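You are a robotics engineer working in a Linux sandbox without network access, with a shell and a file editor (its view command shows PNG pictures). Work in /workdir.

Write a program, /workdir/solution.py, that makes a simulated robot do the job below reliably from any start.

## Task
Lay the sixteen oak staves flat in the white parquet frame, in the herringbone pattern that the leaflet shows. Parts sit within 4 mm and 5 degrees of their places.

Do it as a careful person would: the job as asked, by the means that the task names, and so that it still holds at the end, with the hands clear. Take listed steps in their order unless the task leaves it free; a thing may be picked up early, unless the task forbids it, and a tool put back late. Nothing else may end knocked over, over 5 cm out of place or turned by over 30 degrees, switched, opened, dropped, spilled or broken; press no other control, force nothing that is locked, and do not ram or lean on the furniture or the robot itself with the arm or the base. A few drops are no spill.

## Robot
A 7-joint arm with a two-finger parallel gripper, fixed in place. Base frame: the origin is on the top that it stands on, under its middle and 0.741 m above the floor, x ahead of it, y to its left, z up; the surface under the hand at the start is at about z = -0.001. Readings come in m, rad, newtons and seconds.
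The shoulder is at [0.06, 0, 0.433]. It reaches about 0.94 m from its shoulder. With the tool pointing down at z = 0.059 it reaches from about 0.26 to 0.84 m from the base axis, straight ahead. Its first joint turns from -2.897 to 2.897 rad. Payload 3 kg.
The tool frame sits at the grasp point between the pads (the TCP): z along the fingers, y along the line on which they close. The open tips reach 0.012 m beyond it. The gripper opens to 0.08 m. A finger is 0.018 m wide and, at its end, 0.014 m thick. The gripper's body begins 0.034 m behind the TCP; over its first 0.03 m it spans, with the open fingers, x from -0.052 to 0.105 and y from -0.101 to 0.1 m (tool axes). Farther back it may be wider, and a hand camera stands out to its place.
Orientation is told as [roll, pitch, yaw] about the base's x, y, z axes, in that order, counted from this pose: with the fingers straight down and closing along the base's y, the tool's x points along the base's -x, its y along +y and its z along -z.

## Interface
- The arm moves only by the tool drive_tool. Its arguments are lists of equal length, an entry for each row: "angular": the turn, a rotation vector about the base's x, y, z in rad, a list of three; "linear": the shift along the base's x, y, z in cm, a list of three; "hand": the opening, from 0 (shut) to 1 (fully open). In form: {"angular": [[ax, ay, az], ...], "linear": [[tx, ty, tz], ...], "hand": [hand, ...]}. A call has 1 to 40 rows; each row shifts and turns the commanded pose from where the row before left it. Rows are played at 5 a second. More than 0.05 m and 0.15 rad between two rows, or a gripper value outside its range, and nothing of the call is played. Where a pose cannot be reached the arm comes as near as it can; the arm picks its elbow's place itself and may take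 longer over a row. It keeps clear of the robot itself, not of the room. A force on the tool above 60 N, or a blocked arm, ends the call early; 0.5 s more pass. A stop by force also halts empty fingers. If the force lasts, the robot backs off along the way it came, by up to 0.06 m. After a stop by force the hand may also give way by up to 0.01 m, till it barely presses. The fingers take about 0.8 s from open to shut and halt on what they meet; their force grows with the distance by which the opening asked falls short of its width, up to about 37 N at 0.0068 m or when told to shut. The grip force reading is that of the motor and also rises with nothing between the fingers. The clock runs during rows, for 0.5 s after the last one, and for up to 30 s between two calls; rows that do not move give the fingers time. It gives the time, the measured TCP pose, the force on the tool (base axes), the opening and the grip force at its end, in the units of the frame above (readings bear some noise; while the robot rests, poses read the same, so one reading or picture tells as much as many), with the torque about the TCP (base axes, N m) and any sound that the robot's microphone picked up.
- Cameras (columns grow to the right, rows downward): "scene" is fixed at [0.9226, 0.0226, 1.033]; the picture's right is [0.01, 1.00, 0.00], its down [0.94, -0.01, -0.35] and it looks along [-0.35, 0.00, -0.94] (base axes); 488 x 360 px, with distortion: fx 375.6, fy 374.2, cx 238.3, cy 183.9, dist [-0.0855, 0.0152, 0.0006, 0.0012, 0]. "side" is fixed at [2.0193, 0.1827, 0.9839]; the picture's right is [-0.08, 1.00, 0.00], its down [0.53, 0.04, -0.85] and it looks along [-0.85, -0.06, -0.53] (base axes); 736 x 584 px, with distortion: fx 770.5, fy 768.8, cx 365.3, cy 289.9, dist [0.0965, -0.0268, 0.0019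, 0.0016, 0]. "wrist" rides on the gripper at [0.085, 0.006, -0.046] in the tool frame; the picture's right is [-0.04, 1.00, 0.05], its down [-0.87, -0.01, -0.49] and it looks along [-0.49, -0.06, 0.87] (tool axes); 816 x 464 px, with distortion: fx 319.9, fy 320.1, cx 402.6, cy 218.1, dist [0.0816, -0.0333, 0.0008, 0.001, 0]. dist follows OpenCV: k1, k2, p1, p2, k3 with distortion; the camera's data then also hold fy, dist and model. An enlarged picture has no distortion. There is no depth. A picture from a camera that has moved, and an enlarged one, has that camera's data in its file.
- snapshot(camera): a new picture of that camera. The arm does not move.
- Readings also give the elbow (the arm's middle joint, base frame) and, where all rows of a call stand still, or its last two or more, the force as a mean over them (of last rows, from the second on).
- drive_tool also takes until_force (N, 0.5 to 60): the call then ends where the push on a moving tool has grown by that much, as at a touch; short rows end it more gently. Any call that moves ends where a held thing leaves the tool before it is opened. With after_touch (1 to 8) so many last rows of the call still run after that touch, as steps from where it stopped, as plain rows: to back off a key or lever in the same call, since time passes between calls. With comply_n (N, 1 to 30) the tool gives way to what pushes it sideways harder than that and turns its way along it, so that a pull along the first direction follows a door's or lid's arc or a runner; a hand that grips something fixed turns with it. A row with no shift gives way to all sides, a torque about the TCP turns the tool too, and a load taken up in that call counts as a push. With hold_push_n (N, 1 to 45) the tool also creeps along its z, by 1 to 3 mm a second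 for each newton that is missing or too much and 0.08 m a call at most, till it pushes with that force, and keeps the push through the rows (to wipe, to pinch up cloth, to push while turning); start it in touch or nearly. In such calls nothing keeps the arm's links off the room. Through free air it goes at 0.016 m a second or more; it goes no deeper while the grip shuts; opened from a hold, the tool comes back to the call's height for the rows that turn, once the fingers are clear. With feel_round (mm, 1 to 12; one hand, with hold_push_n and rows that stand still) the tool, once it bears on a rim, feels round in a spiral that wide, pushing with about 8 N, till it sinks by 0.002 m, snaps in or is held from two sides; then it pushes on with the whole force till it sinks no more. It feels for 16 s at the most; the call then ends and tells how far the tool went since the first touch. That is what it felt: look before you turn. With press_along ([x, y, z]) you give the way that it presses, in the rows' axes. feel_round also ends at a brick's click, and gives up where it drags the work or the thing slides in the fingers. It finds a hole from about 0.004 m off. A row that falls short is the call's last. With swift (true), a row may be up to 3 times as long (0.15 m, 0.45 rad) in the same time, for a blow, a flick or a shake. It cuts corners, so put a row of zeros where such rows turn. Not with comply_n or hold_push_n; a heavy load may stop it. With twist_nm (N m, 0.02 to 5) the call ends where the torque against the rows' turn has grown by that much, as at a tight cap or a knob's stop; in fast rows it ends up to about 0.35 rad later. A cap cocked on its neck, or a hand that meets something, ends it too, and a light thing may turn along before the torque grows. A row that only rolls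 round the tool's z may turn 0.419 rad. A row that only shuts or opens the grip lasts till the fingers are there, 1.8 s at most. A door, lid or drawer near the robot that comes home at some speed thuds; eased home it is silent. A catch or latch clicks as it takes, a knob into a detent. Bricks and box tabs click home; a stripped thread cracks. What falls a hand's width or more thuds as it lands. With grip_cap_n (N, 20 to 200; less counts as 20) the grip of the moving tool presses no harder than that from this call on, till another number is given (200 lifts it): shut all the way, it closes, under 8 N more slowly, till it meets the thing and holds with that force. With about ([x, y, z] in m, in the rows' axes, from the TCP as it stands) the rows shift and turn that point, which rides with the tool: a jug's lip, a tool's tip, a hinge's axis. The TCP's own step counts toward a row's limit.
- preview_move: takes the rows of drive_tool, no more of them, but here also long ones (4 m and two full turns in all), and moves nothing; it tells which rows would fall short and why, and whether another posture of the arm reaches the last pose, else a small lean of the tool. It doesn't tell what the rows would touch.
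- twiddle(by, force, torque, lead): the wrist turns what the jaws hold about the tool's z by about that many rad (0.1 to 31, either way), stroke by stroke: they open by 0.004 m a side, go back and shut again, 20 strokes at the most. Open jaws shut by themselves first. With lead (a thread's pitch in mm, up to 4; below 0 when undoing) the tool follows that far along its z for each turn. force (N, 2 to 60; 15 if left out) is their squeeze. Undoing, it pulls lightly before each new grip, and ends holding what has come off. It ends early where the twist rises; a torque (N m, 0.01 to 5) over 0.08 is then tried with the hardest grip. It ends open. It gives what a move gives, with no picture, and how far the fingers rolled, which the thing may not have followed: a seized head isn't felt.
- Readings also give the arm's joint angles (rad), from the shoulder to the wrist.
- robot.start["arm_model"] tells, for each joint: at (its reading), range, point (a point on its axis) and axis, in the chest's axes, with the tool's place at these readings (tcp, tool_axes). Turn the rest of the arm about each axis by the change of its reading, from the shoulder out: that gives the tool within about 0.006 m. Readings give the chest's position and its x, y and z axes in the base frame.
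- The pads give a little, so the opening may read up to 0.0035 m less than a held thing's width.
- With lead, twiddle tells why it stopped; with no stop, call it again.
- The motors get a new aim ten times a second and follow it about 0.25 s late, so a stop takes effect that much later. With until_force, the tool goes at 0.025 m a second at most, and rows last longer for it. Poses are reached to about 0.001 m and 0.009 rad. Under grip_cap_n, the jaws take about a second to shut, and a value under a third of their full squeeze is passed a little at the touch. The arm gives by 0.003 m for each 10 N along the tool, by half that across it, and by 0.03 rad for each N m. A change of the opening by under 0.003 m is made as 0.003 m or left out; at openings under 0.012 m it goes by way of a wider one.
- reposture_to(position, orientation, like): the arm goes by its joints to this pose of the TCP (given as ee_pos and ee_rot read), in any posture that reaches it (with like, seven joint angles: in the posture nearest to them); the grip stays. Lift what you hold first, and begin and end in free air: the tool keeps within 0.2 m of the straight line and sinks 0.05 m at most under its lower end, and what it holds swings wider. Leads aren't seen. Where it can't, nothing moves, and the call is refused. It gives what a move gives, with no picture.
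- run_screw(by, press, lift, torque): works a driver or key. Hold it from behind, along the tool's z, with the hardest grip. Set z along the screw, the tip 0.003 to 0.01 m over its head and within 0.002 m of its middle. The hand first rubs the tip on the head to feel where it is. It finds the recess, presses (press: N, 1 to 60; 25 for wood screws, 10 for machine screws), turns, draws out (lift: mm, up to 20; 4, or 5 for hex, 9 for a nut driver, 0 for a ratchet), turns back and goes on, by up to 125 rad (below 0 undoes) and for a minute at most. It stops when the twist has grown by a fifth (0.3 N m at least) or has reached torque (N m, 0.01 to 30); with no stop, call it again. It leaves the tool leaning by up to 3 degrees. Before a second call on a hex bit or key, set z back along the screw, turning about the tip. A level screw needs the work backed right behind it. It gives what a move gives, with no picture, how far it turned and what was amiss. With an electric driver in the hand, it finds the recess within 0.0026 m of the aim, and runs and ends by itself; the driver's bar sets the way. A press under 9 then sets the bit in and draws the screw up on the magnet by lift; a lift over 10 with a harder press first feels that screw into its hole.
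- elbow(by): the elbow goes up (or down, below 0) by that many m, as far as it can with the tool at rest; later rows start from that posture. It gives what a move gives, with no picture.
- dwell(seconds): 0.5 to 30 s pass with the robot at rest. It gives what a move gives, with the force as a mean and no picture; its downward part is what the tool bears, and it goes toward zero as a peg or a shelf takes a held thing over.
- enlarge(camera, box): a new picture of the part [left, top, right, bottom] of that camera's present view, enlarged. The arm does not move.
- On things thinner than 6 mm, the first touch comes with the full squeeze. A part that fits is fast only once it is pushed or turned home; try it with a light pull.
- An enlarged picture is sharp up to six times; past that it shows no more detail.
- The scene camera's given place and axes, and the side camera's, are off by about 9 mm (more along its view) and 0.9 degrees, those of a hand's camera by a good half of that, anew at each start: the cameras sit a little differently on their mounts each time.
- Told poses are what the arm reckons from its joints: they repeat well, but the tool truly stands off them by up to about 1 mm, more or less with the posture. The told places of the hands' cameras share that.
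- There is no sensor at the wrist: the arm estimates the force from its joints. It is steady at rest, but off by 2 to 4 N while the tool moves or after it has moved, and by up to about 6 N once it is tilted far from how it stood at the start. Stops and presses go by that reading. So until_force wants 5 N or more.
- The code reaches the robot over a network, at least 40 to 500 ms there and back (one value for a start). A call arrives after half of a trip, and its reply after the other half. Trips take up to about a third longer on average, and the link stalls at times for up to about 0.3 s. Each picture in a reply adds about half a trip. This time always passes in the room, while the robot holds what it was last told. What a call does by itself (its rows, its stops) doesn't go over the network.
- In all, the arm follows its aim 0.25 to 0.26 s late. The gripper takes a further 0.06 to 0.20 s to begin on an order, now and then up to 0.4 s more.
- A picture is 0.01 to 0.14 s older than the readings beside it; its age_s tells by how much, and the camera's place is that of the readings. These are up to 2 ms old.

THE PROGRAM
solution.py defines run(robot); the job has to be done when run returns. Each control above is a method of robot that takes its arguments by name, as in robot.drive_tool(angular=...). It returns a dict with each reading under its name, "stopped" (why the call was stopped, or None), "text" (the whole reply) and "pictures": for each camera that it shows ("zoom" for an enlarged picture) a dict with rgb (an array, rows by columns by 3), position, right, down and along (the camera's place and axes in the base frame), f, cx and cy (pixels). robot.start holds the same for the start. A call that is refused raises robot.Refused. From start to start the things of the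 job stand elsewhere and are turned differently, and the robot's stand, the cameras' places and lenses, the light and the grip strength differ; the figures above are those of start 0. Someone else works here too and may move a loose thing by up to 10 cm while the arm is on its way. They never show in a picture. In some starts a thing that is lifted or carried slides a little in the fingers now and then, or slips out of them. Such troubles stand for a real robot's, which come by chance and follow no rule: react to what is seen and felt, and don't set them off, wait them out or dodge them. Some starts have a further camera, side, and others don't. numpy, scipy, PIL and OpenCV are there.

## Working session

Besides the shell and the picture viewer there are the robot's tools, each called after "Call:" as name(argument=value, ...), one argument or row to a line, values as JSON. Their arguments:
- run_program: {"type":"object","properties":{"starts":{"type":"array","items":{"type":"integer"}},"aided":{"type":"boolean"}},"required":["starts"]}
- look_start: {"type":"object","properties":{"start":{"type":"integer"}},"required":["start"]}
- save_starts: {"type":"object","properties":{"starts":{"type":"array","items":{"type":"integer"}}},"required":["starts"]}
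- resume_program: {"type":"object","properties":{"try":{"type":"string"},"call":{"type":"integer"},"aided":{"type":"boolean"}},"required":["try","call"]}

Start 0 reads:
time: 0.0
ee_pos: [0.4551, -0.1682, 0.306]
ee_rot: [0.0, 0.0, 0.0]
ft_force: [0.0, 0.0, 0.0]
wrist_torque: [0.0, 0.0, 0.0]
finger_gap: 0.08
grasp_force: 0.1
joint angles: [0.379, -0.211, -0.799, 2.601, -0.236, 0.703, -0.23]
elbow: [0.0729, -0.0589, 0.7538]
chest position: [-0.0, 0.0002, 0.4331]
chest axes: [[1.0, 0.0, 0.0], [0.0, 1.0, 0.0], [0.0, 0.0, 1.0]]
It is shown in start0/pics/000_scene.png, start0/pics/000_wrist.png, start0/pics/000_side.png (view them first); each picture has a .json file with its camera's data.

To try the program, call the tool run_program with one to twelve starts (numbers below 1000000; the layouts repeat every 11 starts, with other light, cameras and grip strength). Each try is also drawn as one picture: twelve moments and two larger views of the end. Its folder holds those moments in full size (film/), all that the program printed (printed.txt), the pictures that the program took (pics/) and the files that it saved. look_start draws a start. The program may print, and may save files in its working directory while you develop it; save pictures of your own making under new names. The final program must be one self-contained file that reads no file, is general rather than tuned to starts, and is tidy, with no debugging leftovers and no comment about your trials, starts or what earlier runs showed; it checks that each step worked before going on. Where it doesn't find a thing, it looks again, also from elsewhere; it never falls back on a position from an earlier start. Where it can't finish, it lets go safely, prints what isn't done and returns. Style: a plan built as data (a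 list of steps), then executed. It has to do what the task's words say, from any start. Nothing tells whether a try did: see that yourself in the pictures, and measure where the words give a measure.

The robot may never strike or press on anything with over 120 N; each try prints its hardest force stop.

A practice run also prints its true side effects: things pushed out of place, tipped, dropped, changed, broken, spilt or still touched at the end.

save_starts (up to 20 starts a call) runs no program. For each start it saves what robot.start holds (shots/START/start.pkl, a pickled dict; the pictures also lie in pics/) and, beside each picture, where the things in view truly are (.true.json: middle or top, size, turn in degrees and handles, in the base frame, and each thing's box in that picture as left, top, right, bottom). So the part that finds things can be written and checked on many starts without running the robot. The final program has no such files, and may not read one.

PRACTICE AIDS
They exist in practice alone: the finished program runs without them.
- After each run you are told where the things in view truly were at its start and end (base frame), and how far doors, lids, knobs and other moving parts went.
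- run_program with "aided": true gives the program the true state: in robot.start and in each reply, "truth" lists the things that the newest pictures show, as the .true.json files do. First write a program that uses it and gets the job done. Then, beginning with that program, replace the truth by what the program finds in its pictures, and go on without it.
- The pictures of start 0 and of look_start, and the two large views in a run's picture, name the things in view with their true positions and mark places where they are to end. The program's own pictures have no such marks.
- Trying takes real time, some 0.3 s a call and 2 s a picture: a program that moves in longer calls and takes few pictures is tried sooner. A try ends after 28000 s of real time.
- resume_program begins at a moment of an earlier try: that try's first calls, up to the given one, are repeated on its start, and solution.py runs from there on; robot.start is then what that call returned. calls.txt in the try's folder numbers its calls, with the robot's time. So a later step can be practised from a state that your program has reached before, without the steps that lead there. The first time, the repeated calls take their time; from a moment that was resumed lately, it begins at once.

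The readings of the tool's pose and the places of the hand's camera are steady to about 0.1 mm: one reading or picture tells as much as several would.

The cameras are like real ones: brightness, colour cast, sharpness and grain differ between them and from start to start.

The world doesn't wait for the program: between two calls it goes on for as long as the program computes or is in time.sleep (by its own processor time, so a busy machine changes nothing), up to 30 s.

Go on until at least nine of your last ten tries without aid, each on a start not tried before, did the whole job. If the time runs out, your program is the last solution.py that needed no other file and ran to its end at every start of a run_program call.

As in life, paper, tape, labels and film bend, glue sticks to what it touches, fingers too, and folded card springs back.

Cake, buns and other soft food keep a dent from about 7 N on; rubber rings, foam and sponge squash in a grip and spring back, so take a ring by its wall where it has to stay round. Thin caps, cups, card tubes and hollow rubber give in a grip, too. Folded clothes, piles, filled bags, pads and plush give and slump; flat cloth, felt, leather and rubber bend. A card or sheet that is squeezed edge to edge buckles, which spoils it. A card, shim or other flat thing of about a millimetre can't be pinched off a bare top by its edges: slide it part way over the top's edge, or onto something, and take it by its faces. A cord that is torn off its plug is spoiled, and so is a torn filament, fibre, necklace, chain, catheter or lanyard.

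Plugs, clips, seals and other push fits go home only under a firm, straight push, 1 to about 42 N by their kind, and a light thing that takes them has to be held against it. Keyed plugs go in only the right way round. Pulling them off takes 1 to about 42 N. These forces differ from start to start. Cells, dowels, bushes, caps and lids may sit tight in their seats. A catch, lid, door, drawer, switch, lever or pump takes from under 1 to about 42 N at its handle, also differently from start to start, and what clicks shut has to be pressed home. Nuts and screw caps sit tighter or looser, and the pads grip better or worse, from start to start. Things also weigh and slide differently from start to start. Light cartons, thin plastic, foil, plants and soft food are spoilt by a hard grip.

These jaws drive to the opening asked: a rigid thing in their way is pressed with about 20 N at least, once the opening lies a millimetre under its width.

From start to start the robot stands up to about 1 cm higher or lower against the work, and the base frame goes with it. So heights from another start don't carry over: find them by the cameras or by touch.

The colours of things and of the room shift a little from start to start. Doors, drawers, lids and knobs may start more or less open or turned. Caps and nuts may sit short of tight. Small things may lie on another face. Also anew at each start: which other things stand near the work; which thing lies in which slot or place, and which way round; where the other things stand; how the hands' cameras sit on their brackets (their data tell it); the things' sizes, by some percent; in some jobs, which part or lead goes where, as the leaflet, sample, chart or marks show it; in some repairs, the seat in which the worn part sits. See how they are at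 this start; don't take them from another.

```bash
cd /workdir && ls -laR . | head -50 && cat start0/pics/*.json; nproc; free -g; python3 -c "import cv2, scipy, numpy; print(cv2.__version__, scipy.__version__, numpy.__version__)"
```

```text
.:
total 16
drwxr-xr-x  4 agent agent 4096 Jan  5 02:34 .
drwxr-xr-x 22 root  root  4096 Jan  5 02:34 ..
drwxr-xr-x  2 agent agent 4096 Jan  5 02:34 pics
drwxr-xr-x  3 agent agent 4096 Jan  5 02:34 start0

./pics:
total 8
drwxr-xr-x 2 agent agent 4096 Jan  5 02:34 .
drwxr-xr-x 4 agent agent 4096 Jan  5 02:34 ..

./start0:
total 12
drwxr-xr-x 3 agent agent 4096 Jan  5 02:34 .
drwxr-xr-x 4 agent agent 4096 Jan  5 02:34 ..
drwxr-xr-x 2 agent agent 4096 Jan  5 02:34 pics

./start0/pics:
total 1600
drwxr-xr-x 2 agent agent   4096 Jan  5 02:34 .
drwxr-xr-x 3 agent agent   4096 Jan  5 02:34 ..
-rw-r--r-- 1 agent agent    270 Jan  1  1970 000_scene.json
-rw-r--r-- 1 agent agent 308055 Jan  1  1970 000_scene.png
-rw-r--r-- 1 agent agent    274 Jan  1  1970 000_side.json
-rw-r--r-- 1 agent agent 671361 Jan  1  1970 000_side.png
-rw-r--r-- 1 agent agent    275 Jan  1  1970 000_wrist.json
-rw-r--r-- 1 agent agent 631013 Jan  1  1970 000_wrist.png
{"position": [0.9226, 0.0226, 1.033], "right": [0.009, 1.0, 0.0], "down": [0.9375, -0.0084, -0.3479], "along": [-0.3479, 0.0031, -0.9375], "f": 375.6, "cx": 238.3, "cy": 183.9, "fy": 374.2, "dist": [-0.0855, 0.0152, 0.0006, 0.0012, 0], "model": "radial", "age_s": 0.055}{"position": [2.0193, 0.1827, 0.9839], "right": [-0.0751, 0.9972, 0.0], "down": [0.5253, 0.0396, -0.85], "along": [-0.8476, -0.0639, -0.5268], "f": 770.5, "cx": 365.3, "cy": 289.9, "fy": 768.8, "dist": [0.0965, -0.0268, 0.0019, 0.0016, 0], "model": "radial", "age_s": 0.034}{"position": [0.3693, -0.163, 0.3526], "right": [0.0381, 0.9978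, -0.0532], "down": [0.869, -0.0067, 0.4949], "along": [0.4935, -0.065, -0.8673], "f": 319.9, "cx": 402.6, "cy": 218.1, "fy": 320.1, "dist": [0.0816, -0.0333, 0.0008, 0.001, 0], "model": "radial", "age_s": 0.051}2
               total        used        free      shared  buff/cache   available
Mem:               3           0           3           0           0           3
Swap:              0           0           0
4.12.0 1.16.1 2.3.5
```

View /workdir/start0/pics/000_scene.png

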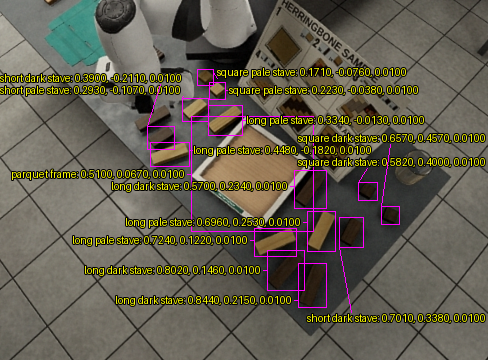

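View /workdir/start0/pics/000_wrist.png

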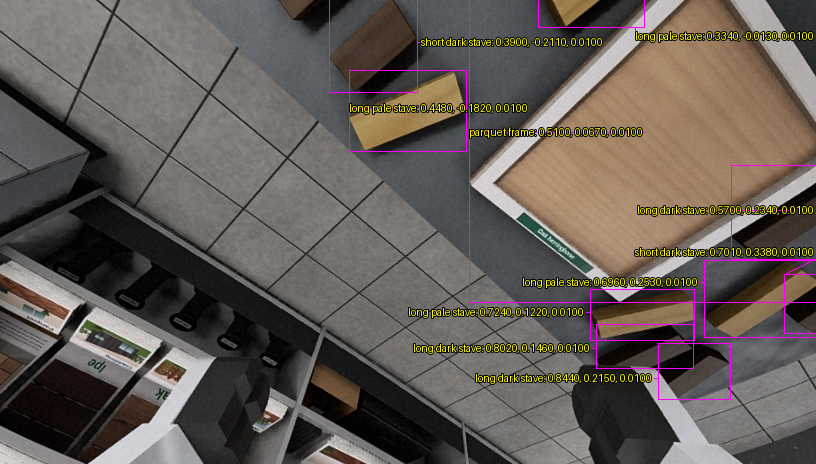

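View /workdir/start0/pics/000_side.png

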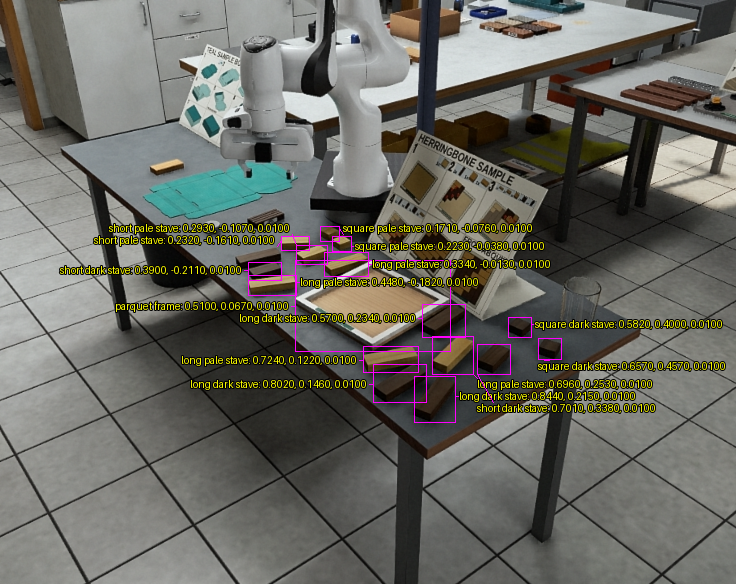

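Call:
save_starts(
  starts=[0,1,2,3,4,5,6,7,8,9,10,11,12,13,14,15,16,17,18,19],
)

```text
shots/0: start.pkl, pics/000_scene.true.json, pics/000_wrist.true.json, pics/000_side.true.json
shots/1: start.pkl, pics/000_scene.true.json, pics/000_wrist.true.json, pics/000_side.true.json
shots/2: start.pkl, pics/000_scene.true.json, pics/000_wrist.true.json, pics/000_side.true.json
shots/3: start.pkl, pics/000_scene.true.json, pics/000_wrist.true.json, pics/000_side.true.json
shots/4: start.pkl, pics/000_scene.true.json, pics/000_wrist.true.json, pics/000_side.true.json
shots/5: start.pkl, pics/000_scene.true.json, pics/000_wrist.true.json, pics/000_side.true.json
shots/6: start.pkl, pics/000_scene.true.json, pics/000_wrist.true.json, pics/000_side.true.json
shots/7: start.pkl, pics/000_scene.true.json, pics/000_wrist.true.json, pics/000_side.true.json
shots/8: start.pkl, pics/000_scene.true.json, pics/000_wrist.true.json, pics/000_side.true.json
shots/9: start.pkl, pics/000_scene.true.json, pics/000_wrist.true.json, pics/000_side.true.json
shots/10: start.pkl, pics/000_scene.true.json, pics/000_wrist.true.json, pics/000_side.true.json
shots/11: start.pkl, pics/000_scene.true.json, pics/000_wrist.true.json, pics/000_side.true.json
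shots/12: start.pkl, pics/000_scene.true.json, pics/000_wrist.true.json, pics/000_side.true.json
shots/13: start.pkl, pics/000_scene.true.json, pics/000_wrist.true.json, pics/000_side.true.json
shots/14: start.pkl, pics/000_scene.true.json, pics/000_wrist.true.json, pics/000_side.true.json
shots/15: start.pkl, pics/000_scene.true.json, pics/000_wrist.true.json, pics/000_side.true.json
shots/16: start.pkl, pics/000_scene.true.json, pics/000_wrist.true.json, pics/000_side.true.json
shots/17: start.pkl, pics/000_scene.true.json, pics/000_wrist.true.json, pics/000_side.true.json
shots/18: start.pkl, pics/000_scene.true.json, pics/000_wrist.true.json, pics/000_side.true.json
shots/19: start.pkl, pics/000_scene.true.json, pics/000_wrist.true.json, pics/000_side.true.json
```

```bash
cd /workdir && ls shots/0 shots/0/pics; cat shots/0/pics/000_side.true.json; python3 -c "
import pickle
d=pickle.load(open('shots/0/start.pkl','rb'))
for k,v in d.items():
    if k=='pictures':
        for c,p in v.items(): print(c,{a:(b.shape if a=='rgb' else b) for a,b in p.items()})
    else: print(k,repr(v))
"
```

```text
shots/0:
pics
start.pkl

shots/0/pics:
000_scene.json
000_scene.png
000_scene.true.json
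000_side.json
000_side.png
000_side.true.json
000_wrist.json
000_wrist.png
000_wrist.true.json
{"time_s": 0.0, "things": [{"name": "parquet frame", "centre": [0.51, 0.067, 0.01], "size": [0.256, 0.256, 0.022], "yaw": 50.0, "tilt": 0, "foot_top_z": [-0.001, 0.022], "box": [295, 260, 450, 351]}, {"name": "short pale stave", "centre": [0.293, -0.107, 0.01], "size": [0.074, 0.036, 0.02], "yaw": 131.0, "tilt": 0, "foot_top_z": [-0.001, 0.02], "box": [296, 245, 327, 264]}, {"name": "square pale stave", "centre": [0.223, -0.038, 0.01], "size": [0.036, 0.036, 0.02], "yaw": 132.0, "tilt": 0, "foot_top_z": [-0.001, 0.02], "box": [332, 236, 351, 251]}, {"name": "long dark stave", "centre": [0.57, 0.234, 0.01], "size": [0.111, 0.036, 0.02], "yaw": 142.0, "tilt": 0, "foot_top_z": [-0.001, 0.02], "box": [422, 304, 465, 337]}, {"name": "long dark stave", "centre": [0.802, 0.146, 0.01], "size": [0.111, 0.036, 0.02], "yaw": 136.0, "tilt": 0, "foot_top_z": [-0.001, 0.02], "box": [373, 364, 426, 402]}, {"name": "long dark stave", "centre": [0.844, 0.215, 0.01], "size": [0.111, 0.036, 0.02], "yaw": 155.0, "tilt": 0, "foot_top_z": [-0.001, 0.02], "box": [414, 376, 455, 422]}, {"name": "short dark stave", "centre": [0.39, -0.211, 0.01], "size": [0.074, 0.036, 0.02], "yaw": -55.0, "tilt": 0, "foot_top_z": [-0.001, 0.02], "box": [248, 262, 281, 280]}, {"name": "square dark stave", "centre": [0.582, 0.4, 0.01], "size": [0.036, 0.036, 0.02], "yaw": 144.0, "tilt": 0, "foot_top_z": [-0.001, 0.02], "box": [508, 317, 531, 337]}, {"name": "square pale stave", "centre": [0.171, -0.076, 0.01], "size": [0.036, 0.036, 0.02], "yaw": 137.0, "tilt": 0, "foot_top_z": [-0.001, 0.02], "box": [320, 226, 339, 241]}, {"name": "short pale stave", "centre": [0.232, -0.161, 0.01], "size": [0.074, 0.036, 0.02], "yaw":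 99.0, "tilt": 0, "foot_top_z": [-0.001, 0.02], "box": [281, 236, 309, 250]}, {"name": "long pale stave", "centre": [0.448, -0.182, 0.01], "size": [0.111, 0.036, 0.02], "yaw": 110.0, "tilt": 0, "foot_top_z": [-0.001, 0.02], "box": [248, 275, 296, 295]}, {"name": "long pale stave", "centre": [0.696, 0.253, 0.01], "size": [0.111, 0.036, 0.02], "yaw": -30.0, "tilt": 0, "foot_top_z": [-0.001, 0.02], "box": [432, 336, 473, 374]}, {"name": "long pale stave", "centre": [0.724, 0.122, 0.01], "size": [0.111, 0.036, 0.02], "yaw": -68.0, "tilt": 0, "foot_top_z": [-0.001, 0.02], "box": [363, 346, 418, 372]}, {"name": "long pale stave", "centre": [0.334, -0.013, 0.01], "size": [0.111, 0.036, 0.02], "yaw": 127.0, "tilt": 0, "foot_top_z": [-0.001, 0.02], "box": [324, 252, 368, 276]}, {"name": "square dark stave", "centre": [0.657, 0.457, 0.01], "size": [0.036, 0.036, 0.02], "yaw": 154.0, "tilt": 0, "foot_top_z": [-0.001, 0.02], "box": [538, 338, 561, 359]}, {"name": "short dark stave", "centre": [0.701, 0.338, 0.01], "size": [0.074, 0.036, 0.02], "yaw": 148.0, "tilt": 0, "foot_top_z": [-0.001, 0.02], "box": [477, 344, 510, 374]}]}stopped None
text 'time: 0.0\nee_pos: [0.4551, -0.1682, 0.306]\nee_rot: [0.0, 0.0, 0.0]\nft_force: [0.0, 0.0, 0.0]\nwrist_torque: [0.0, 0.0, 0.0]\nfinger_gap: 0.08\ngrasp_force: 0.1\njoint angles: [0.379, -0.211, -0.799, 2.601, -0.236, 0.703, -0.23]\nelbow: [0.0729, -0.0589, 0.7538]\nchest position: [-0.0, 0.0002, 0.4331]\nchest axes: [[1.0, 0.0, 0.0], [0.0, 1.0, 0.0], [0.0, 0.0, 1.0]]'
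time 0.0
ee_pos [0.4551, -0.1682, 0.306]
ee_rot [0.0, 0.0, 0.0]
ft_force [0.0, 0.0, 0.0]
wrist_torque [0.0, 0.0, 0.0]
finger_gap 0.08
grasp_force 0.1
joint angles [0.379, -0.211, -0.799, 2.601, -0.236, 0.703, -0.23]
elbow [0.0729, -0.0589, 0.7538]
chest position [-0.0, 0.0002, 0.4331]
chest axes [[1.0, 0.0, 0.0], [0.0, 1.0, 0.0], [0.0, 0.0, 1.0]]
scene {'position': array([0.9226, 0.0226, 1.033 ]), 'right': array([0.009, 1.   , 0.   ]), 'down': array([ 0.9375, -0.0084, -0.3479]), 'along': array([-0.3479,  0.0031, -0.9375]), 'f': 375.6, 'cx': 238.3, 'cy': 183.9, 'fy': 374.2, 'dist': array([-0.0855,  0.0152,  0.0006,  0.0012,  0.    ]), 'model': 'radial', 'age_s': 0.055, 'rgb': (360, 488, 3)}
wrist {'position': array([ 0.3693, -0.163 ,  0.3526]), 'right': array([ 0.0381,  0.9978, -0.0532]), 'down': array([ 0.869 , -0.0067,  0.4949]), 'along': array([ 0.4935, -0.065 , -0.8673]), 'f': 319.9, 'cx': 402.6, 'cy': 218.1, 'fy': 320.1, 'dist': array([ 0.0816, -0.0333,  0.0008,  0.001 ,  0.    ]), 'model': 'radial', 'age_s': 0.051, 'rgb': (464, 816, 3)}
side {'position': array([2.0193, 0.1827, 0.9839]), 'right': array([-0.0751,  0.9972,  0.    ]), 'down': array([ 0.5253,  0.0396, -0.85  ]), 'along': array([-0.8476, -0.0639, -0.5268]), 'f': 770.5, 'cx': 365.3, 'cy': 289.9, 'fy': 768.8, 'dist': array([ 0.0965, -0.0268,  0.0019,  0.0016,  0.    ]), 'model': 'radial', 'age_s': 0.034, 'rgb': (584, 736, 3)}
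arm_model {'at': [0.37786, -0.21084, -0.79988, 2.60037, -0.23475, 0.70319, -0.23038], 'range': [[-2.86234, 2.86234], [-1.72788, 1.72788], [-2.86234, 2.86234], [0.10472, 3.03687], [-2.86234, 2.86234], [-0.57596, 3.12414], [-3.64774, 2.07694]], 'point': [[0.06, 0.0, 0.0], [0.06, 0.0, 0.0], [-0.0015, -0.0244, 0.309], [0.0726, -0.0587, 0.3211], [0.3695, -0.148, 0.08], [0.3695, -0.148, 0.08], [0.4551, -0.1681, -0.0271]], 'axis': [[0.0, 0.0, 1.0], [-0.369, 0.9294, 0.0], [-0.1945, -0.0772, 0.9779], [0.3948, 0.9064, 0.1501], [0.6293, -0.1477, -0.763], [0.2282, 0.9736, -0.0003], [-0.0003, -0.0002, -1.0]], 'slides': [False, False, False, False, False, False, False], 'tcp': [0.4551, -0.1682, -0.1271], 'tool_axes': [[-1.0, -0.0002, 0.0003], [-0.0002, 1.0, -0.0002], [-0.0003, -0.0002, -1.0]]}
```

```bash
cd /workdir && mkdir -p view && python3 -c "
import pickle,numpy as np,cv2
ims=[]
for s in range(12):
    d=pickle.load(open(f'shots/{s}/start.pkl','rb'))
    im=d['pictures']['scene']['rgb'][:,:,::-1].copy()
    print(s,{c:(p['rgb'].shape,p['f']) for c,p in d['pictures'].items()},d['ee_pos'],d['ee_rot'],d['pictures']['scene']['position'])
    im=cv2.resize(im,(488,360))
    cv2.putText(im,str(s),(5,25),0,1,(0,0,255),2)
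    ims.append(im)
cv2.imwrite('view/scenes.png',np.vstack([np.hstack(ims[i:i+4]) for i in (0,4,8)]))
"
```

```text
0 {'scene': ((360, 488, 3), 375.6), 'wrist': ((464, 816, 3), 319.9), 'side': ((584, 736, 3), 770.5)} [0.4551, -0.1682, 0.306] [0.0, 0.0, 0.0] [0.9226 0.0226 1.033 ]
1 {'scene': ((360, 488, 3), 446.5), 'wrist': ((464, 816, 3), 245.1), 'side': ((584, 736, 3), 636.0)} [0.4804, -0.1187, 0.2485] [0.0, -0.001, 0.0] [0.9243 0.0904 1.3578]
2 {'scene': ((360, 488, 3), 359.7), 'wrist': ((464, 816, 3), 281.6), 'side': ((584, 736, 3), 544.3)} [0.3122, 0.3712, 0.298] [0.0, 0.0, 0.0] [ 0.5985 -0.0751  1.0835]
3 {'scene': ((360, 488, 3), 339.0), 'wrist': ((464, 816, 3), 245.9), 'side': ((584, 736, 3), 607.4)} [0.4811, -0.0617, 0.2879] [0.0, 0.0, 0.0] [ 0.6678 -0.1737  1.0621]
4 {'scene': ((360, 488, 3), 428.9), 'wrist': ((464, 816, 3), 333.7), 'side': ((584, 736, 3), 785.9)} [0.5447, 0.1081, 0.2623] [0.0, 0.0, 0.0] [ 0.7346 -0.2419  1.0299]
5 {'scene': ((360, 488, 3), 334.9), 'wrist': ((464, 816, 3), 266.4), 'side': ((584, 736, 3), 698.4)} [0.4035, -0.2225, 0.2983] [0.0, 0.0, 0.0] [ 0.2705 -0.4061  1.0918]
6 {'scene': ((360, 488, 3), 313.0), 'wrist': ((464, 816, 3), 293.6), 'side': ((584, 736, 3), 614.7)} [0.2985, 0.4026, 0.294] [0.0, 0.0, 0.0] [0.5537 0.0685 1.113 ]
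7 {'scene': ((360, 488, 3), 404.0), 'wrist': ((464, 816, 3), 242.8), 'side': ((584, 736, 3), 587.3)} [0.5076, 0.2358, 0.2617] [0.0, 0.0, 0.0] [4.8920e-01 2.0000e-04 1.4282e+00]
8 {'scene': ((360, 488, 3), 310.4), 'wrist': ((464, 816, 3), 304.0), 'side': ((584, 736, 3), 609.8)} [0.4612, -0.1498, 0.3321] [0.0, 0.002, 0.0] [ 0.5103 -0.6835  1.0018]
9 {'scene': ((360, 488, 3), 346.3), 'wrist': ((464, 816, 3), 292.5), 'side': ((584, 736, 3), 793.8)} [0.4733, 0.2991, 0.2841] [0.0, 0.0, 0.0] [0.9328 0.005  1.0377]
10 {'scene': ((360, 488, 3), 257.2), 'wrist': ((464, 816, 3), 303.9), 'side': ((584, 736, 3), 574.4)} [0.4852, -0.0256, 0.2944] [-0.002, -0.003, 0.002] [ 0.552  -0.1765  1.074 ]
11 {'scene': ((360, 488, 3), 284.2), 'wrist': ((464, 816, 3), 310.6), 'side': ((584, 736, 3), 682.3)} [0.5524, 0.0433, 0.2726] [0.0, 0.0, 0.0] [0.546  0.1262 1.1014]
```

View /workdir/view/scenes.png

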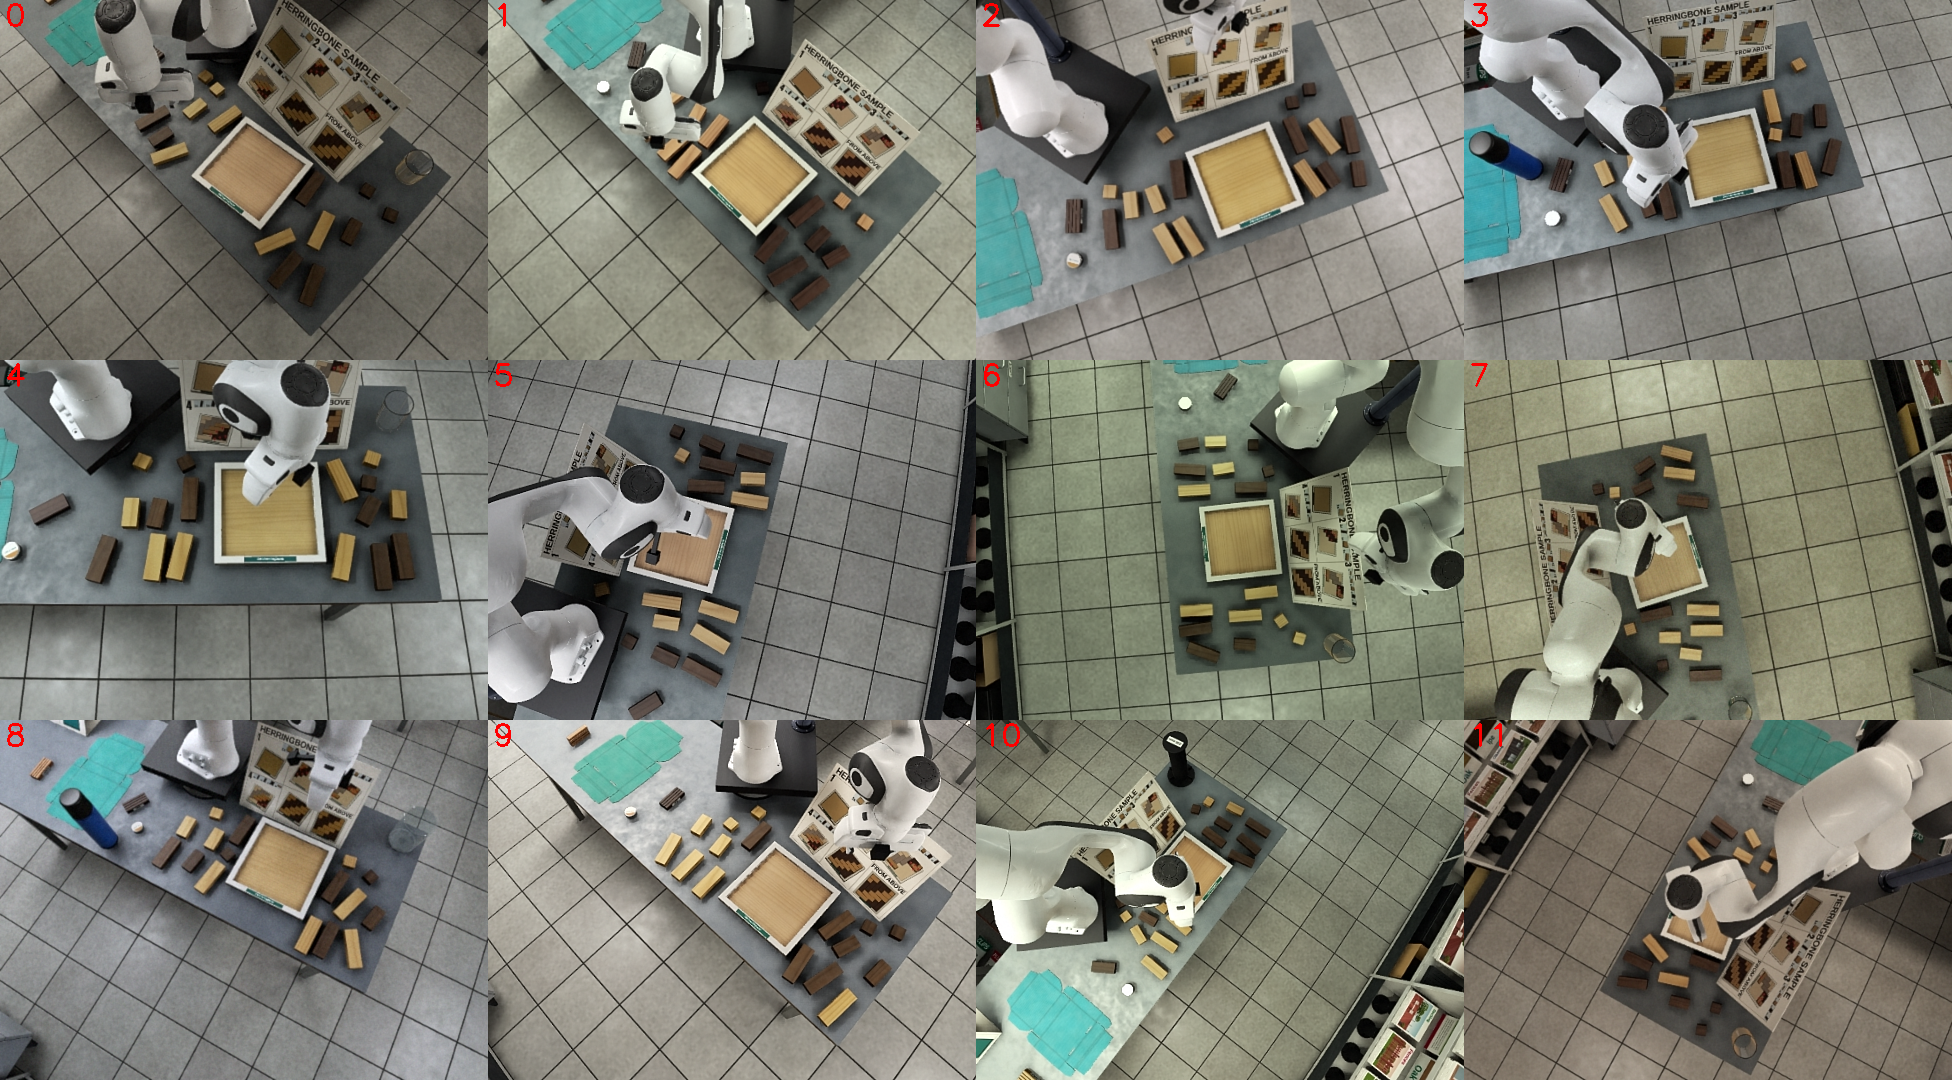

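```bash
cd /workdir && python3 -c "
import pickle,numpy as np,cv2,json
ims=[]
for s in range(12):
    d=pickle.load(open(f'shots/{s}/start.pkl','rb'))
    im=d['pictures']['side']['rgb'][:,:,::-1].copy()
    im=cv2.resize(im,(490,390))
    cv2.putText(im,str(s),(5,25),0,1,(0,0,255),2)
    ims.append(im)
cv2.imwrite('view/sides.png',np.vstack([np.hstack(ims[i:i+4]) for i in (0,4,8)]))
for s in range(20):
    th={}
    for c in ('scene','wrist','side'):
        for t in json.load(open(f'shots/{s}/pics/000_{c}.true.json'))['things']:
            th[(t['name'],tuple(t['centre']))]=t
    print('---',s,len(th))
    for k,t in sorted(th.items()):
        if s<4 or 'frame' in k[0] or 'stave' not in k[0] or t['tilt']!=0: print(t['name'],t['centre'],t['size'],t['yaw'],t['tilt'],t['foot_top_z'],'r=%.3f'%np.hypot(t['centre'][0]-.06,t['centre'][1]))
    print('r', sorted(round(float(np.hypot(t['centre'][0]-.06,t['centre'][1])),3) for t in th.values()), set(tuple(t['size']) for t in th.values()))
"
```

```text
--- 0 16
long dark stave [0.57, 0.234, 0.01] [0.111, 0.036, 0.02] 142.0 0 [-0.001, 0.02] r=0.561
long dark stave [0.802, 0.146, 0.01] [0.111, 0.036, 0.02] 136.0 0 [-0.001, 0.02] r=0.756
long dark stave [0.844, 0.215, 0.01] [0.111, 0.036, 0.02] 155.0 0 [-0.001, 0.02] r=0.813
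long pale stave [0.334, -0.013, 0.01] [0.111, 0.036, 0.02] 127.0 0 [-0.001, 0.02] r=0.274
long pale stave [0.448, -0.182, 0.01] [0.111, 0.036, 0.02] 110.0 0 [-0.001, 0.02] r=0.429
long pale stave [0.696, 0.253, 0.01] [0.111, 0.036, 0.02] -30.0 0 [-0.001, 0.02] r=0.684
long pale stave [0.724, 0.122, 0.01] [0.111, 0.036, 0.02] -68.0 0 [-0.001, 0.02] r=0.675
parquet frame [0.51, 0.067, 0.01] [0.256, 0.256, 0.022] 50.0 0 [-0.001, 0.022] r=0.455
short dark stave [0.39, -0.211, 0.01] [0.074, 0.036, 0.02] -55.0 0 [-0.001, 0.02] r=0.392
short dark stave [0.701, 0.338, 0.01] [0.074, 0.036, 0.02] 148.0 0 [-0.001, 0.02] r=0.725
short pale stave [0.232, -0.161, 0.01] [0.074, 0.036, 0.02] 99.0 0 [-0.001, 0.02] r=0.236
short pale stave [0.293, -0.107, 0.01] [0.074, 0.036, 0.02] 131.0 0 [-0.001, 0.02] r=0.256
square dark stave [0.582, 0.4, 0.01] [0.036, 0.036, 0.02] 144.0 0 [-0.001, 0.02] r=0.658
square dark stave [0.657, 0.457, 0.01] [0.036, 0.036, 0.02] 154.0 0 [-0.001, 0.02] r=0.752
square pale stave [0.171, -0.076, 0.01] [0.036, 0.036, 0.02] 137.0 0 [-0.001, 0.02] r=0.135
square pale stave [0.223, -0.038, 0.01] [0.036, 0.036, 0.02] 132.0 0 [-0.001, 0.02] r=0.167
r [0.135, 0.167, 0.236, 0.256, 0.274, 0.392, 0.429, 0.455, 0.561, 0.658, 0.675, 0.684, 0.725, 0.752, 0.756, 0.813] {(0.074, 0.036, 0.02), (0.256, 0.256, 0.022), (0.111, 0.036, 0.02), (0.036, 0.036, 0.02)}
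--- 1 16
long dark stave [0.69, 0.211, 0.009] [0.12, 0.04, 0.022] 147.0 0 [-0.002, 0.02] r=0.664
long dark stave [0.763, 0.266, 0.009] [0.12, 0.04, 0.022] 126.0 0 [-0.002, 0.02] r=0.752
long dark stave [0.82, 0.335, 0.009] [0.12, 0.04, 0.022] 133.0 0 [-0.002, 0.02] r=0.831
long pale stave [0.346, -0.005, 0.009] [0.12, 0.04, 0.022] 150.0 0 [-0.002, 0.02] r=0.286
long pale stave [0.357, -0.177, 0.009] [0.12, 0.04, 0.022] 122.0 0 [-0.002, 0.02] r=0.346
long pale stave [0.408, -0.122, 0.009] [0.12, 0.04, 0.022] 141.0 0 [-0.002, 0.02] r=0.369
long pale stave [0.461, -0.082, 0.009] [0.12, 0.04, 0.022] 147.0 0 [-0.002, 0.02] r=0.409
parquet frame [0.475, 0.141, 0.01] [0.277, 0.277, 0.024] 51.0 0 [-0.002, 0.022] r=0.438
short dark stave [0.658, 0.349, 0.009] [0.08, 0.04, 0.022] 140.0 0 [-0.002, 0.02] r=0.692
short dark stave [0.707, 0.406, 0.009] [0.08, 0.04, 0.022] 126.0 0 [-0.002, 0.02] r=0.764
short pale stave [0.223, -0.139, 0.009] [0.08, 0.04, 0.022] 139.0 0 [-0.002, 0.02] r=0.214
short pale stave [0.3, -0.068, 0.009] [0.08, 0.04, 0.022] 160.0 0 [-0.002, 0.02] r=0.249
square dark stave [0.17, -0.05, 0.009] [0.04, 0.04, 0.022] 144.0 0 [-0.002, 0.02] r=0.121
square dark stave [0.171, 0.139, 0.009] [0.04, 0.04, 0.022] 106.0 0 [-0.002, 0.02] r=0.178
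square pale stave [0.532, 0.417, 0.009] [0.04, 0.04, 0.022] 144.0 0 [-0.002, 0.02] r=0.630
square pale stave [0.592, 0.49, 0.009] [0.04, 0.04, 0.022] 147.0 0 [-0.002, 0.02] r=0.723
r [0.121, 0.178, 0.214, 0.249, 0.286, 0.346, 0.369, 0.409, 0.438, 0.63, 0.664, 0.692, 0.723, 0.752, 0.764, 0.831] {(0.12, 0.04, 0.022), (0.277, 0.277, 0.024), (0.04, 0.04, 0.022), (0.08, 0.04, 0.022)}
--- 2 16
long dark stave [0.26, -0.206, 0.002] [0.121, 0.04, 0.022] 130.0 0 [-0.009, 0.013] r=0.287
long dark stave [0.353, 0.029, 0.002] [0.121, 0.04, 0.022] 129.0 0 [-0.009, 0.013] r=0.294
long dark stave [0.743, 0.431, 0.002] [0.121, 0.04, 0.022] 129.0 0 [-0.009, 0.013] r=0.808
long pale stave [0.432, -0.152, 0.002] [0.121, 0.04, 0.022] 152.0 0 [-0.009, 0.013] r=0.402
long pale stave [0.472, -0.103, 0.002] [0.121, 0.04, 0.022] 153.0 0 [-0.009, 0.013] r=0.425
long pale stave [0.674, 0.381, 0.002] [0.121, 0.04, 0.022] -24.0 0 [-0.009, 0.013] r=0.723
long pale stave [0.699, 0.239, 0.002] [0.121, 0.04, 0.022] 154.0 0 [-0.009, 0.013] r=0.682
parquet frame [0.526, 0.134, 0.003] [0.279, 0.279, 0.024] 52.0 0 [-0.009, 0.015] r=0.485
short dark stave [0.744, 0.281, 0.002] [0.08, 0.04, 0.022] -26.0 0 [-0.009, 0.013] r=0.739
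short dark stave [0.824, 0.332, 0.002] [0.08, 0.04, 0.022] 126.0 0 [-0.009, 0.013] r=0.833
short pale stave [0.273, -0.113, 0.002] [0.08, 0.04, 0.022] 129.0 0 [-0.009, 0.013] r=0.241
short pale stave [0.328, -0.059, 0.002] [0.08, 0.04, 0.022] 144.0 0 [-0.009, 0.013] r=0.274
square dark stave [0.533, 0.429, 0.002] [0.04, 0.04, 0.022] 130.0 0 [-0.009, 0.013] r=0.639
square dark stave [0.558, 0.498, 0.002] [0.04, 0.04, 0.022] 127.0 0 [-0.009, 0.013] r=0.704
square pale stave [0.195, -0.113, 0.002] [0.04, 0.04, 0.022] 119.0 0 [-0.009, 0.013] r=0.176
square pale stave [0.243, 0.127, 0.002] [0.04, 0.04, 0.022] 159.0 0 [-0.009, 0.013] r=0.223
r [0.176, 0.223, 0.241, 0.274, 0.287, 0.294, 0.402, 0.425, 0.485, 0.639, 0.682, 0.704, 0.723, 0.739, 0.808, 0.833] {(0.279, 0.279, 0.024), (0.04, 0.04, 0.022), (0.08, 0.04, 0.022), (0.121, 0.04, 0.022)}
--- 3 16
long dark stave [0.458, -0.1, 0.002] [0.12, 0.04, 0.022] -40.0 0 [-0.009, 0.013] r=0.410
long dark stave [0.714, 0.196, 0.002] [0.12, 0.04, 0.022] 133.0 0 [-0.009, 0.013] r=0.683
long dark stave [0.814, 0.318, 0.002] [0.12, 0.04, 0.022] 106.0 0 [-0.009, 0.013] r=0.818
long pale stave [0.284, 0.089, 0.002] [0.12, 0.04, 0.022] -62.0 0 [-0.009, 0.013] r=0.241
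long pale stave [0.345, -0.227, 0.002] [0.12, 0.04, 0.022] 156.0 0 [-0.009, 0.013] r=0.364
long pale stave [0.56, 0.356, 0.002] [0.12, 0.04, 0.022] 134.0 0 [-0.009, 0.013] r=0.614
long pale stave [0.767, 0.231, 0.002] [0.12, 0.04, 0.022] 140.0 0 [-0.009, 0.013] r=0.744
parquet frame [0.525, 0.119, 0.003] [0.277, 0.277, 0.024] 47.0 0 [-0.009, 0.015] r=0.480
short dark stave [0.664, 0.347, 0.002] [0.08, 0.04, 0.022] 117.0 0 [-0.009, 0.013] r=0.697
short dark stave [0.712, 0.422, 0.002] [0.08, 0.04, 0.022] 125.0 0 [-0.009, 0.013] r=0.777
short pale stave [0.242, -0.144, 0.002] [0.08, 0.04, 0.022] 151.0 0 [-0.009, 0.013] r=0.232
short pale stave [0.299, -0.06, 0.002] [0.08, 0.04, 0.022] 134.0 0 [-0.009, 0.013] r=0.246
square dark stave [0.17, -0.054, 0.002] [0.04, 0.04, 0.022] 153.0 0 [-0.009, 0.013] r=0.123
square dark stave [0.222, 0.032, 0.002] [0.04, 0.04, 0.022] 89.0 0 [-0.009, 0.013] r=0.165
square pale stave [0.554, 0.544, 0.002] [0.04, 0.04, 0.022] 154.0 0 [-0.009, 0.013] r=0.735
square pale stave [0.624, 0.276, 0.002] [0.04, 0.04, 0.022] 115.0 0 [-0.009, 0.013] r=0.628
r [0.123, 0.165, 0.232, 0.241, 0.246, 0.364, 0.41, 0.48, 0.614, 0.628, 0.683, 0.697, 0.735, 0.744, 0.777, 0.818] {(0.12, 0.04, 0.022), (0.277, 0.277, 0.024), (0.04, 0.04, 0.022), (0.08, 0.04, 0.022)}
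--- 4 16
parquet frame [0.522, 0.12, 0.007] [0.273, 0.273, 0.024] 44.0 0 [-0.005, 0.019] r=0.477
r [0.123, 0.224, 0.241, 0.27, 0.352, 0.375, 0.4, 0.477, 0.634, 0.698, 0.705, 0.712, 0.718, 0.791, 0.792, 0.832] {(0.118, 0.039, 0.022), (0.039, 0.039, 0.022), (0.079, 0.039, 0.022), (0.273, 0.273, 0.024)}
--- 5 16
parquet frame [0.414, -0.203, 0.004] [0.285, 0.285, 0.025] 2.0 0 [-0.008, 0.017] r=0.408
r [0.124, 0.144, 0.252, 0.255, 0.268, 0.39, 0.393, 0.408, 0.421, 0.645, 0.664, 0.678, 0.719, 0.723, 0.732, 0.794] {(0.082, 0.041, 0.023), (0.041, 0.041, 0.023), (0.285, 0.285, 0.025), (0.123, 0.041, 0.023)}
--- 6 16
parquet frame [0.463, 0.108, 0.01] [0.264, 0.264, 0.023] 48.0 0 [-0.001, 0.022] r=0.417
r [0.14, 0.15, 0.236, 0.271, 0.274, 0.372, 0.384, 0.4, 0.417, 0.569, 0.658, 0.661, 0.707, 0.719, 0.759, 0.767] {(0.264, 0.264, 0.023), (0.114, 0.038, 0.021), (0.076, 0.038, 0.021), (0.038, 0.038, 0.021)}
--- 7 16
parquet frame [0.459, 0.179, 0.005] [0.259, 0.259, 0.023] 58.0 0 [-0.006, 0.016] r=0.437
r [0.142, 0.187, 0.22, 0.246, 0.26, 0.278, 0.334, 0.368, 0.437, 0.671, 0.676, 0.689, 0.692, 0.76, 0.769, 0.829] {(0.112, 0.037, 0.021), (0.037, 0.037, 0.021), (0.075, 0.037, 0.021), (0.259, 0.259, 0.023)}
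--- 8 16
parquet frame [0.417, -0.249, 0.006] [0.286, 0.286, 0.025] -2.0 0 [-0.006, 0.019] r=0.435
r [0.164, 0.248, 0.251, 0.271, 0.331, 0.365, 0.371, 0.417, 0.435, 0.583, 0.671, 0.68, 0.686, 0.726, 0.764, 0.795] {(0.082, 0.041, 0.023), (0.041, 0.041, 0.023), (0.124, 0.041, 0.023), (0.286, 0.286, 0.025)}
--- 9 16
parquet frame [0.496, 0.107, 0.004] [0.279, 0.279, 0.024] 52.0 0 [-0.008, 0.016] r=0.449
r [0.122, 0.191, 0.218, 0.257, 0.283, 0.402, 0.403, 0.424, 0.449, 0.652, 0.668, 0.674, 0.717, 0.732, 0.779, 0.821] {(0.279, 0.279, 0.024), (0.04, 0.04, 0.022), (0.08, 0.04, 0.022), (0.121, 0.04, 0.022)}
--- 10 16
parquet frame [0.494, 0.127, 0.009] [0.264, 0.264, 0.023] 45.0 0 [-0.002, 0.021] r=0.452
r [0.135, 0.154, 0.227, 0.247, 0.282, 0.338, 0.356, 0.378, 0.452, 0.642, 0.682, 0.689, 0.708, 0.739, 0.775, 0.811] {(0.264, 0.264, 0.023), (0.114, 0.038, 0.021), (0.076, 0.038, 0.021), (0.038, 0.038, 0.021)}
--- 11 16
parquet frame [0.51, 0.067, 0.01] [0.256, 0.256, 0.022] 50.0 0 [-0.001, 0.022] r=0.455
r [0.135, 0.167, 0.236, 0.256, 0.274, 0.392, 0.429, 0.455, 0.561, 0.658, 0.675, 0.684, 0.725, 0.752, 0.756, 0.813] {(0.074, 0.036, 0.02), (0.256, 0.256, 0.022), (0.111, 0.036, 0.02), (0.036, 0.036, 0.02)}
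--- 12 16
parquet frame [0.475, 0.141, 0.01] [0.277, 0.277, 0.024] 51.0 0 [-0.002, 0.022] r=0.438
r [0.121, 0.178, 0.214, 0.249, 0.286, 0.346, 0.369, 0.409, 0.438, 0.63, 0.664, 0.692, 0.723, 0.752, 0.764, 0.831] {(0.12, 0.04, 0.022), (0.277, 0.277, 0.024), (0.04, 0.04, 0.022), (0.08, 0.04, 0.022)}
--- 13 16
parquet frame [0.526, 0.134, 0.003] [0.279, 0.279, 0.024] 52.0 0 [-0.009, 0.015] r=0.485
r [0.176, 0.223, 0.241, 0.274, 0.287, 0.294, 0.402, 0.425, 0.485, 0.639, 0.682, 0.704, 0.723, 0.739, 0.808, 0.833] {(0.279, 0.279, 0.024), (0.04, 0.04, 0.022), (0.08, 0.04, 0.022), (0.121, 0.04, 0.022)}
--- 14 16
parquet frame [0.525, 0.119, 0.003] [0.277, 0.277, 0.024] 47.0 0 [-0.009, 0.015] r=0.480
r [0.123, 0.165, 0.232, 0.241, 0.246, 0.364, 0.41, 0.48, 0.614, 0.628, 0.683, 0.697, 0.735, 0.744, 0.777, 0.818] {(0.12, 0.04, 0.022), (0.277, 0.277, 0.024), (0.04, 0.04, 0.022), (0.08, 0.04, 0.022)}
--- 15 16
parquet frame [0.522, 0.12, 0.007] [0.273, 0.273, 0.024] 44.0 0 [-0.005, 0.019] r=0.477
r [0.123, 0.224, 0.241, 0.27, 0.352, 0.375, 0.4, 0.477, 0.634, 0.698, 0.705, 0.712, 0.718, 0.791, 0.792, 0.832] {(0.118, 0.039, 0.022), (0.039, 0.039, 0.022), (0.079, 0.039, 0.022), (0.273, 0.273, 0.024)}
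--- 16 16
parquet frame [0.414, -0.203, 0.004] [0.285, 0.285, 0.025] 2.0 0 [-0.008, 0.017] r=0.408
r [0.124, 0.144, 0.252, 0.255, 0.268, 0.39, 0.393, 0.408, 0.421, 0.645, 0.664, 0.678, 0.719, 0.723, 0.732, 0.794] {(0.082, 0.041, 0.023), (0.041, 0.041, 0.023), (0.285, 0.285, 0.025), (0.123, 0.041, 0.023)}
--- 17 16
parquet frame [0.463, 0.108, 0.01] [0.264, 0.264, 0.023] 48.0 0 [-0.001, 0.022] r=0.417
r [0.14, 0.15, 0.236, 0.271, 0.274, 0.372, 0.384, 0.4, 0.417, 0.569, 0.658, 0.66, 0.707, 0.719, 0.759, 0.767] {(0.264, 0.264, 0.023), (0.114, 0.038, 0.021), (0.076, 0.038, 0.021), (0.038, 0.038, 0.021)}
--- 18 16
parquet frame [0.459, 0.179, 0.005] [0.259, 0.259, 0.023] 58.0 0 [-0.006, 0.016] r=0.437
r [0.142, 0.187, 0.22, 0.246, 0.26, 0.278, 0.334, 0.368, 0.437, 0.671, 0.676, 0.689, 0.692, 0.76, 0.77, 0.83] {(0.112, 0.037, 0.021), (0.037, 0.037, 0.021), (0.075, 0.037, 0.021), (0.259, 0.259, 0.023)}
--- 19 16
parquet frame [0.417, -0.249, 0.006] [0.286, 0.286, 0.025] -2.0 0 [-0.006, 0.019] r=0.435
r [0.164, 0.248, 0.251, 0.271, 0.331, 0.365, 0.371, 0.417, 0.435, 0.583, 0.671, 0.68, 0.686, 0.726, 0.764, 0.795] {(0.082, 0.041, 0.023), (0.041, 0.041, 0.023), (0.124, 0.041, 0.023), (0.286, 0.286, 0.025)}
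```

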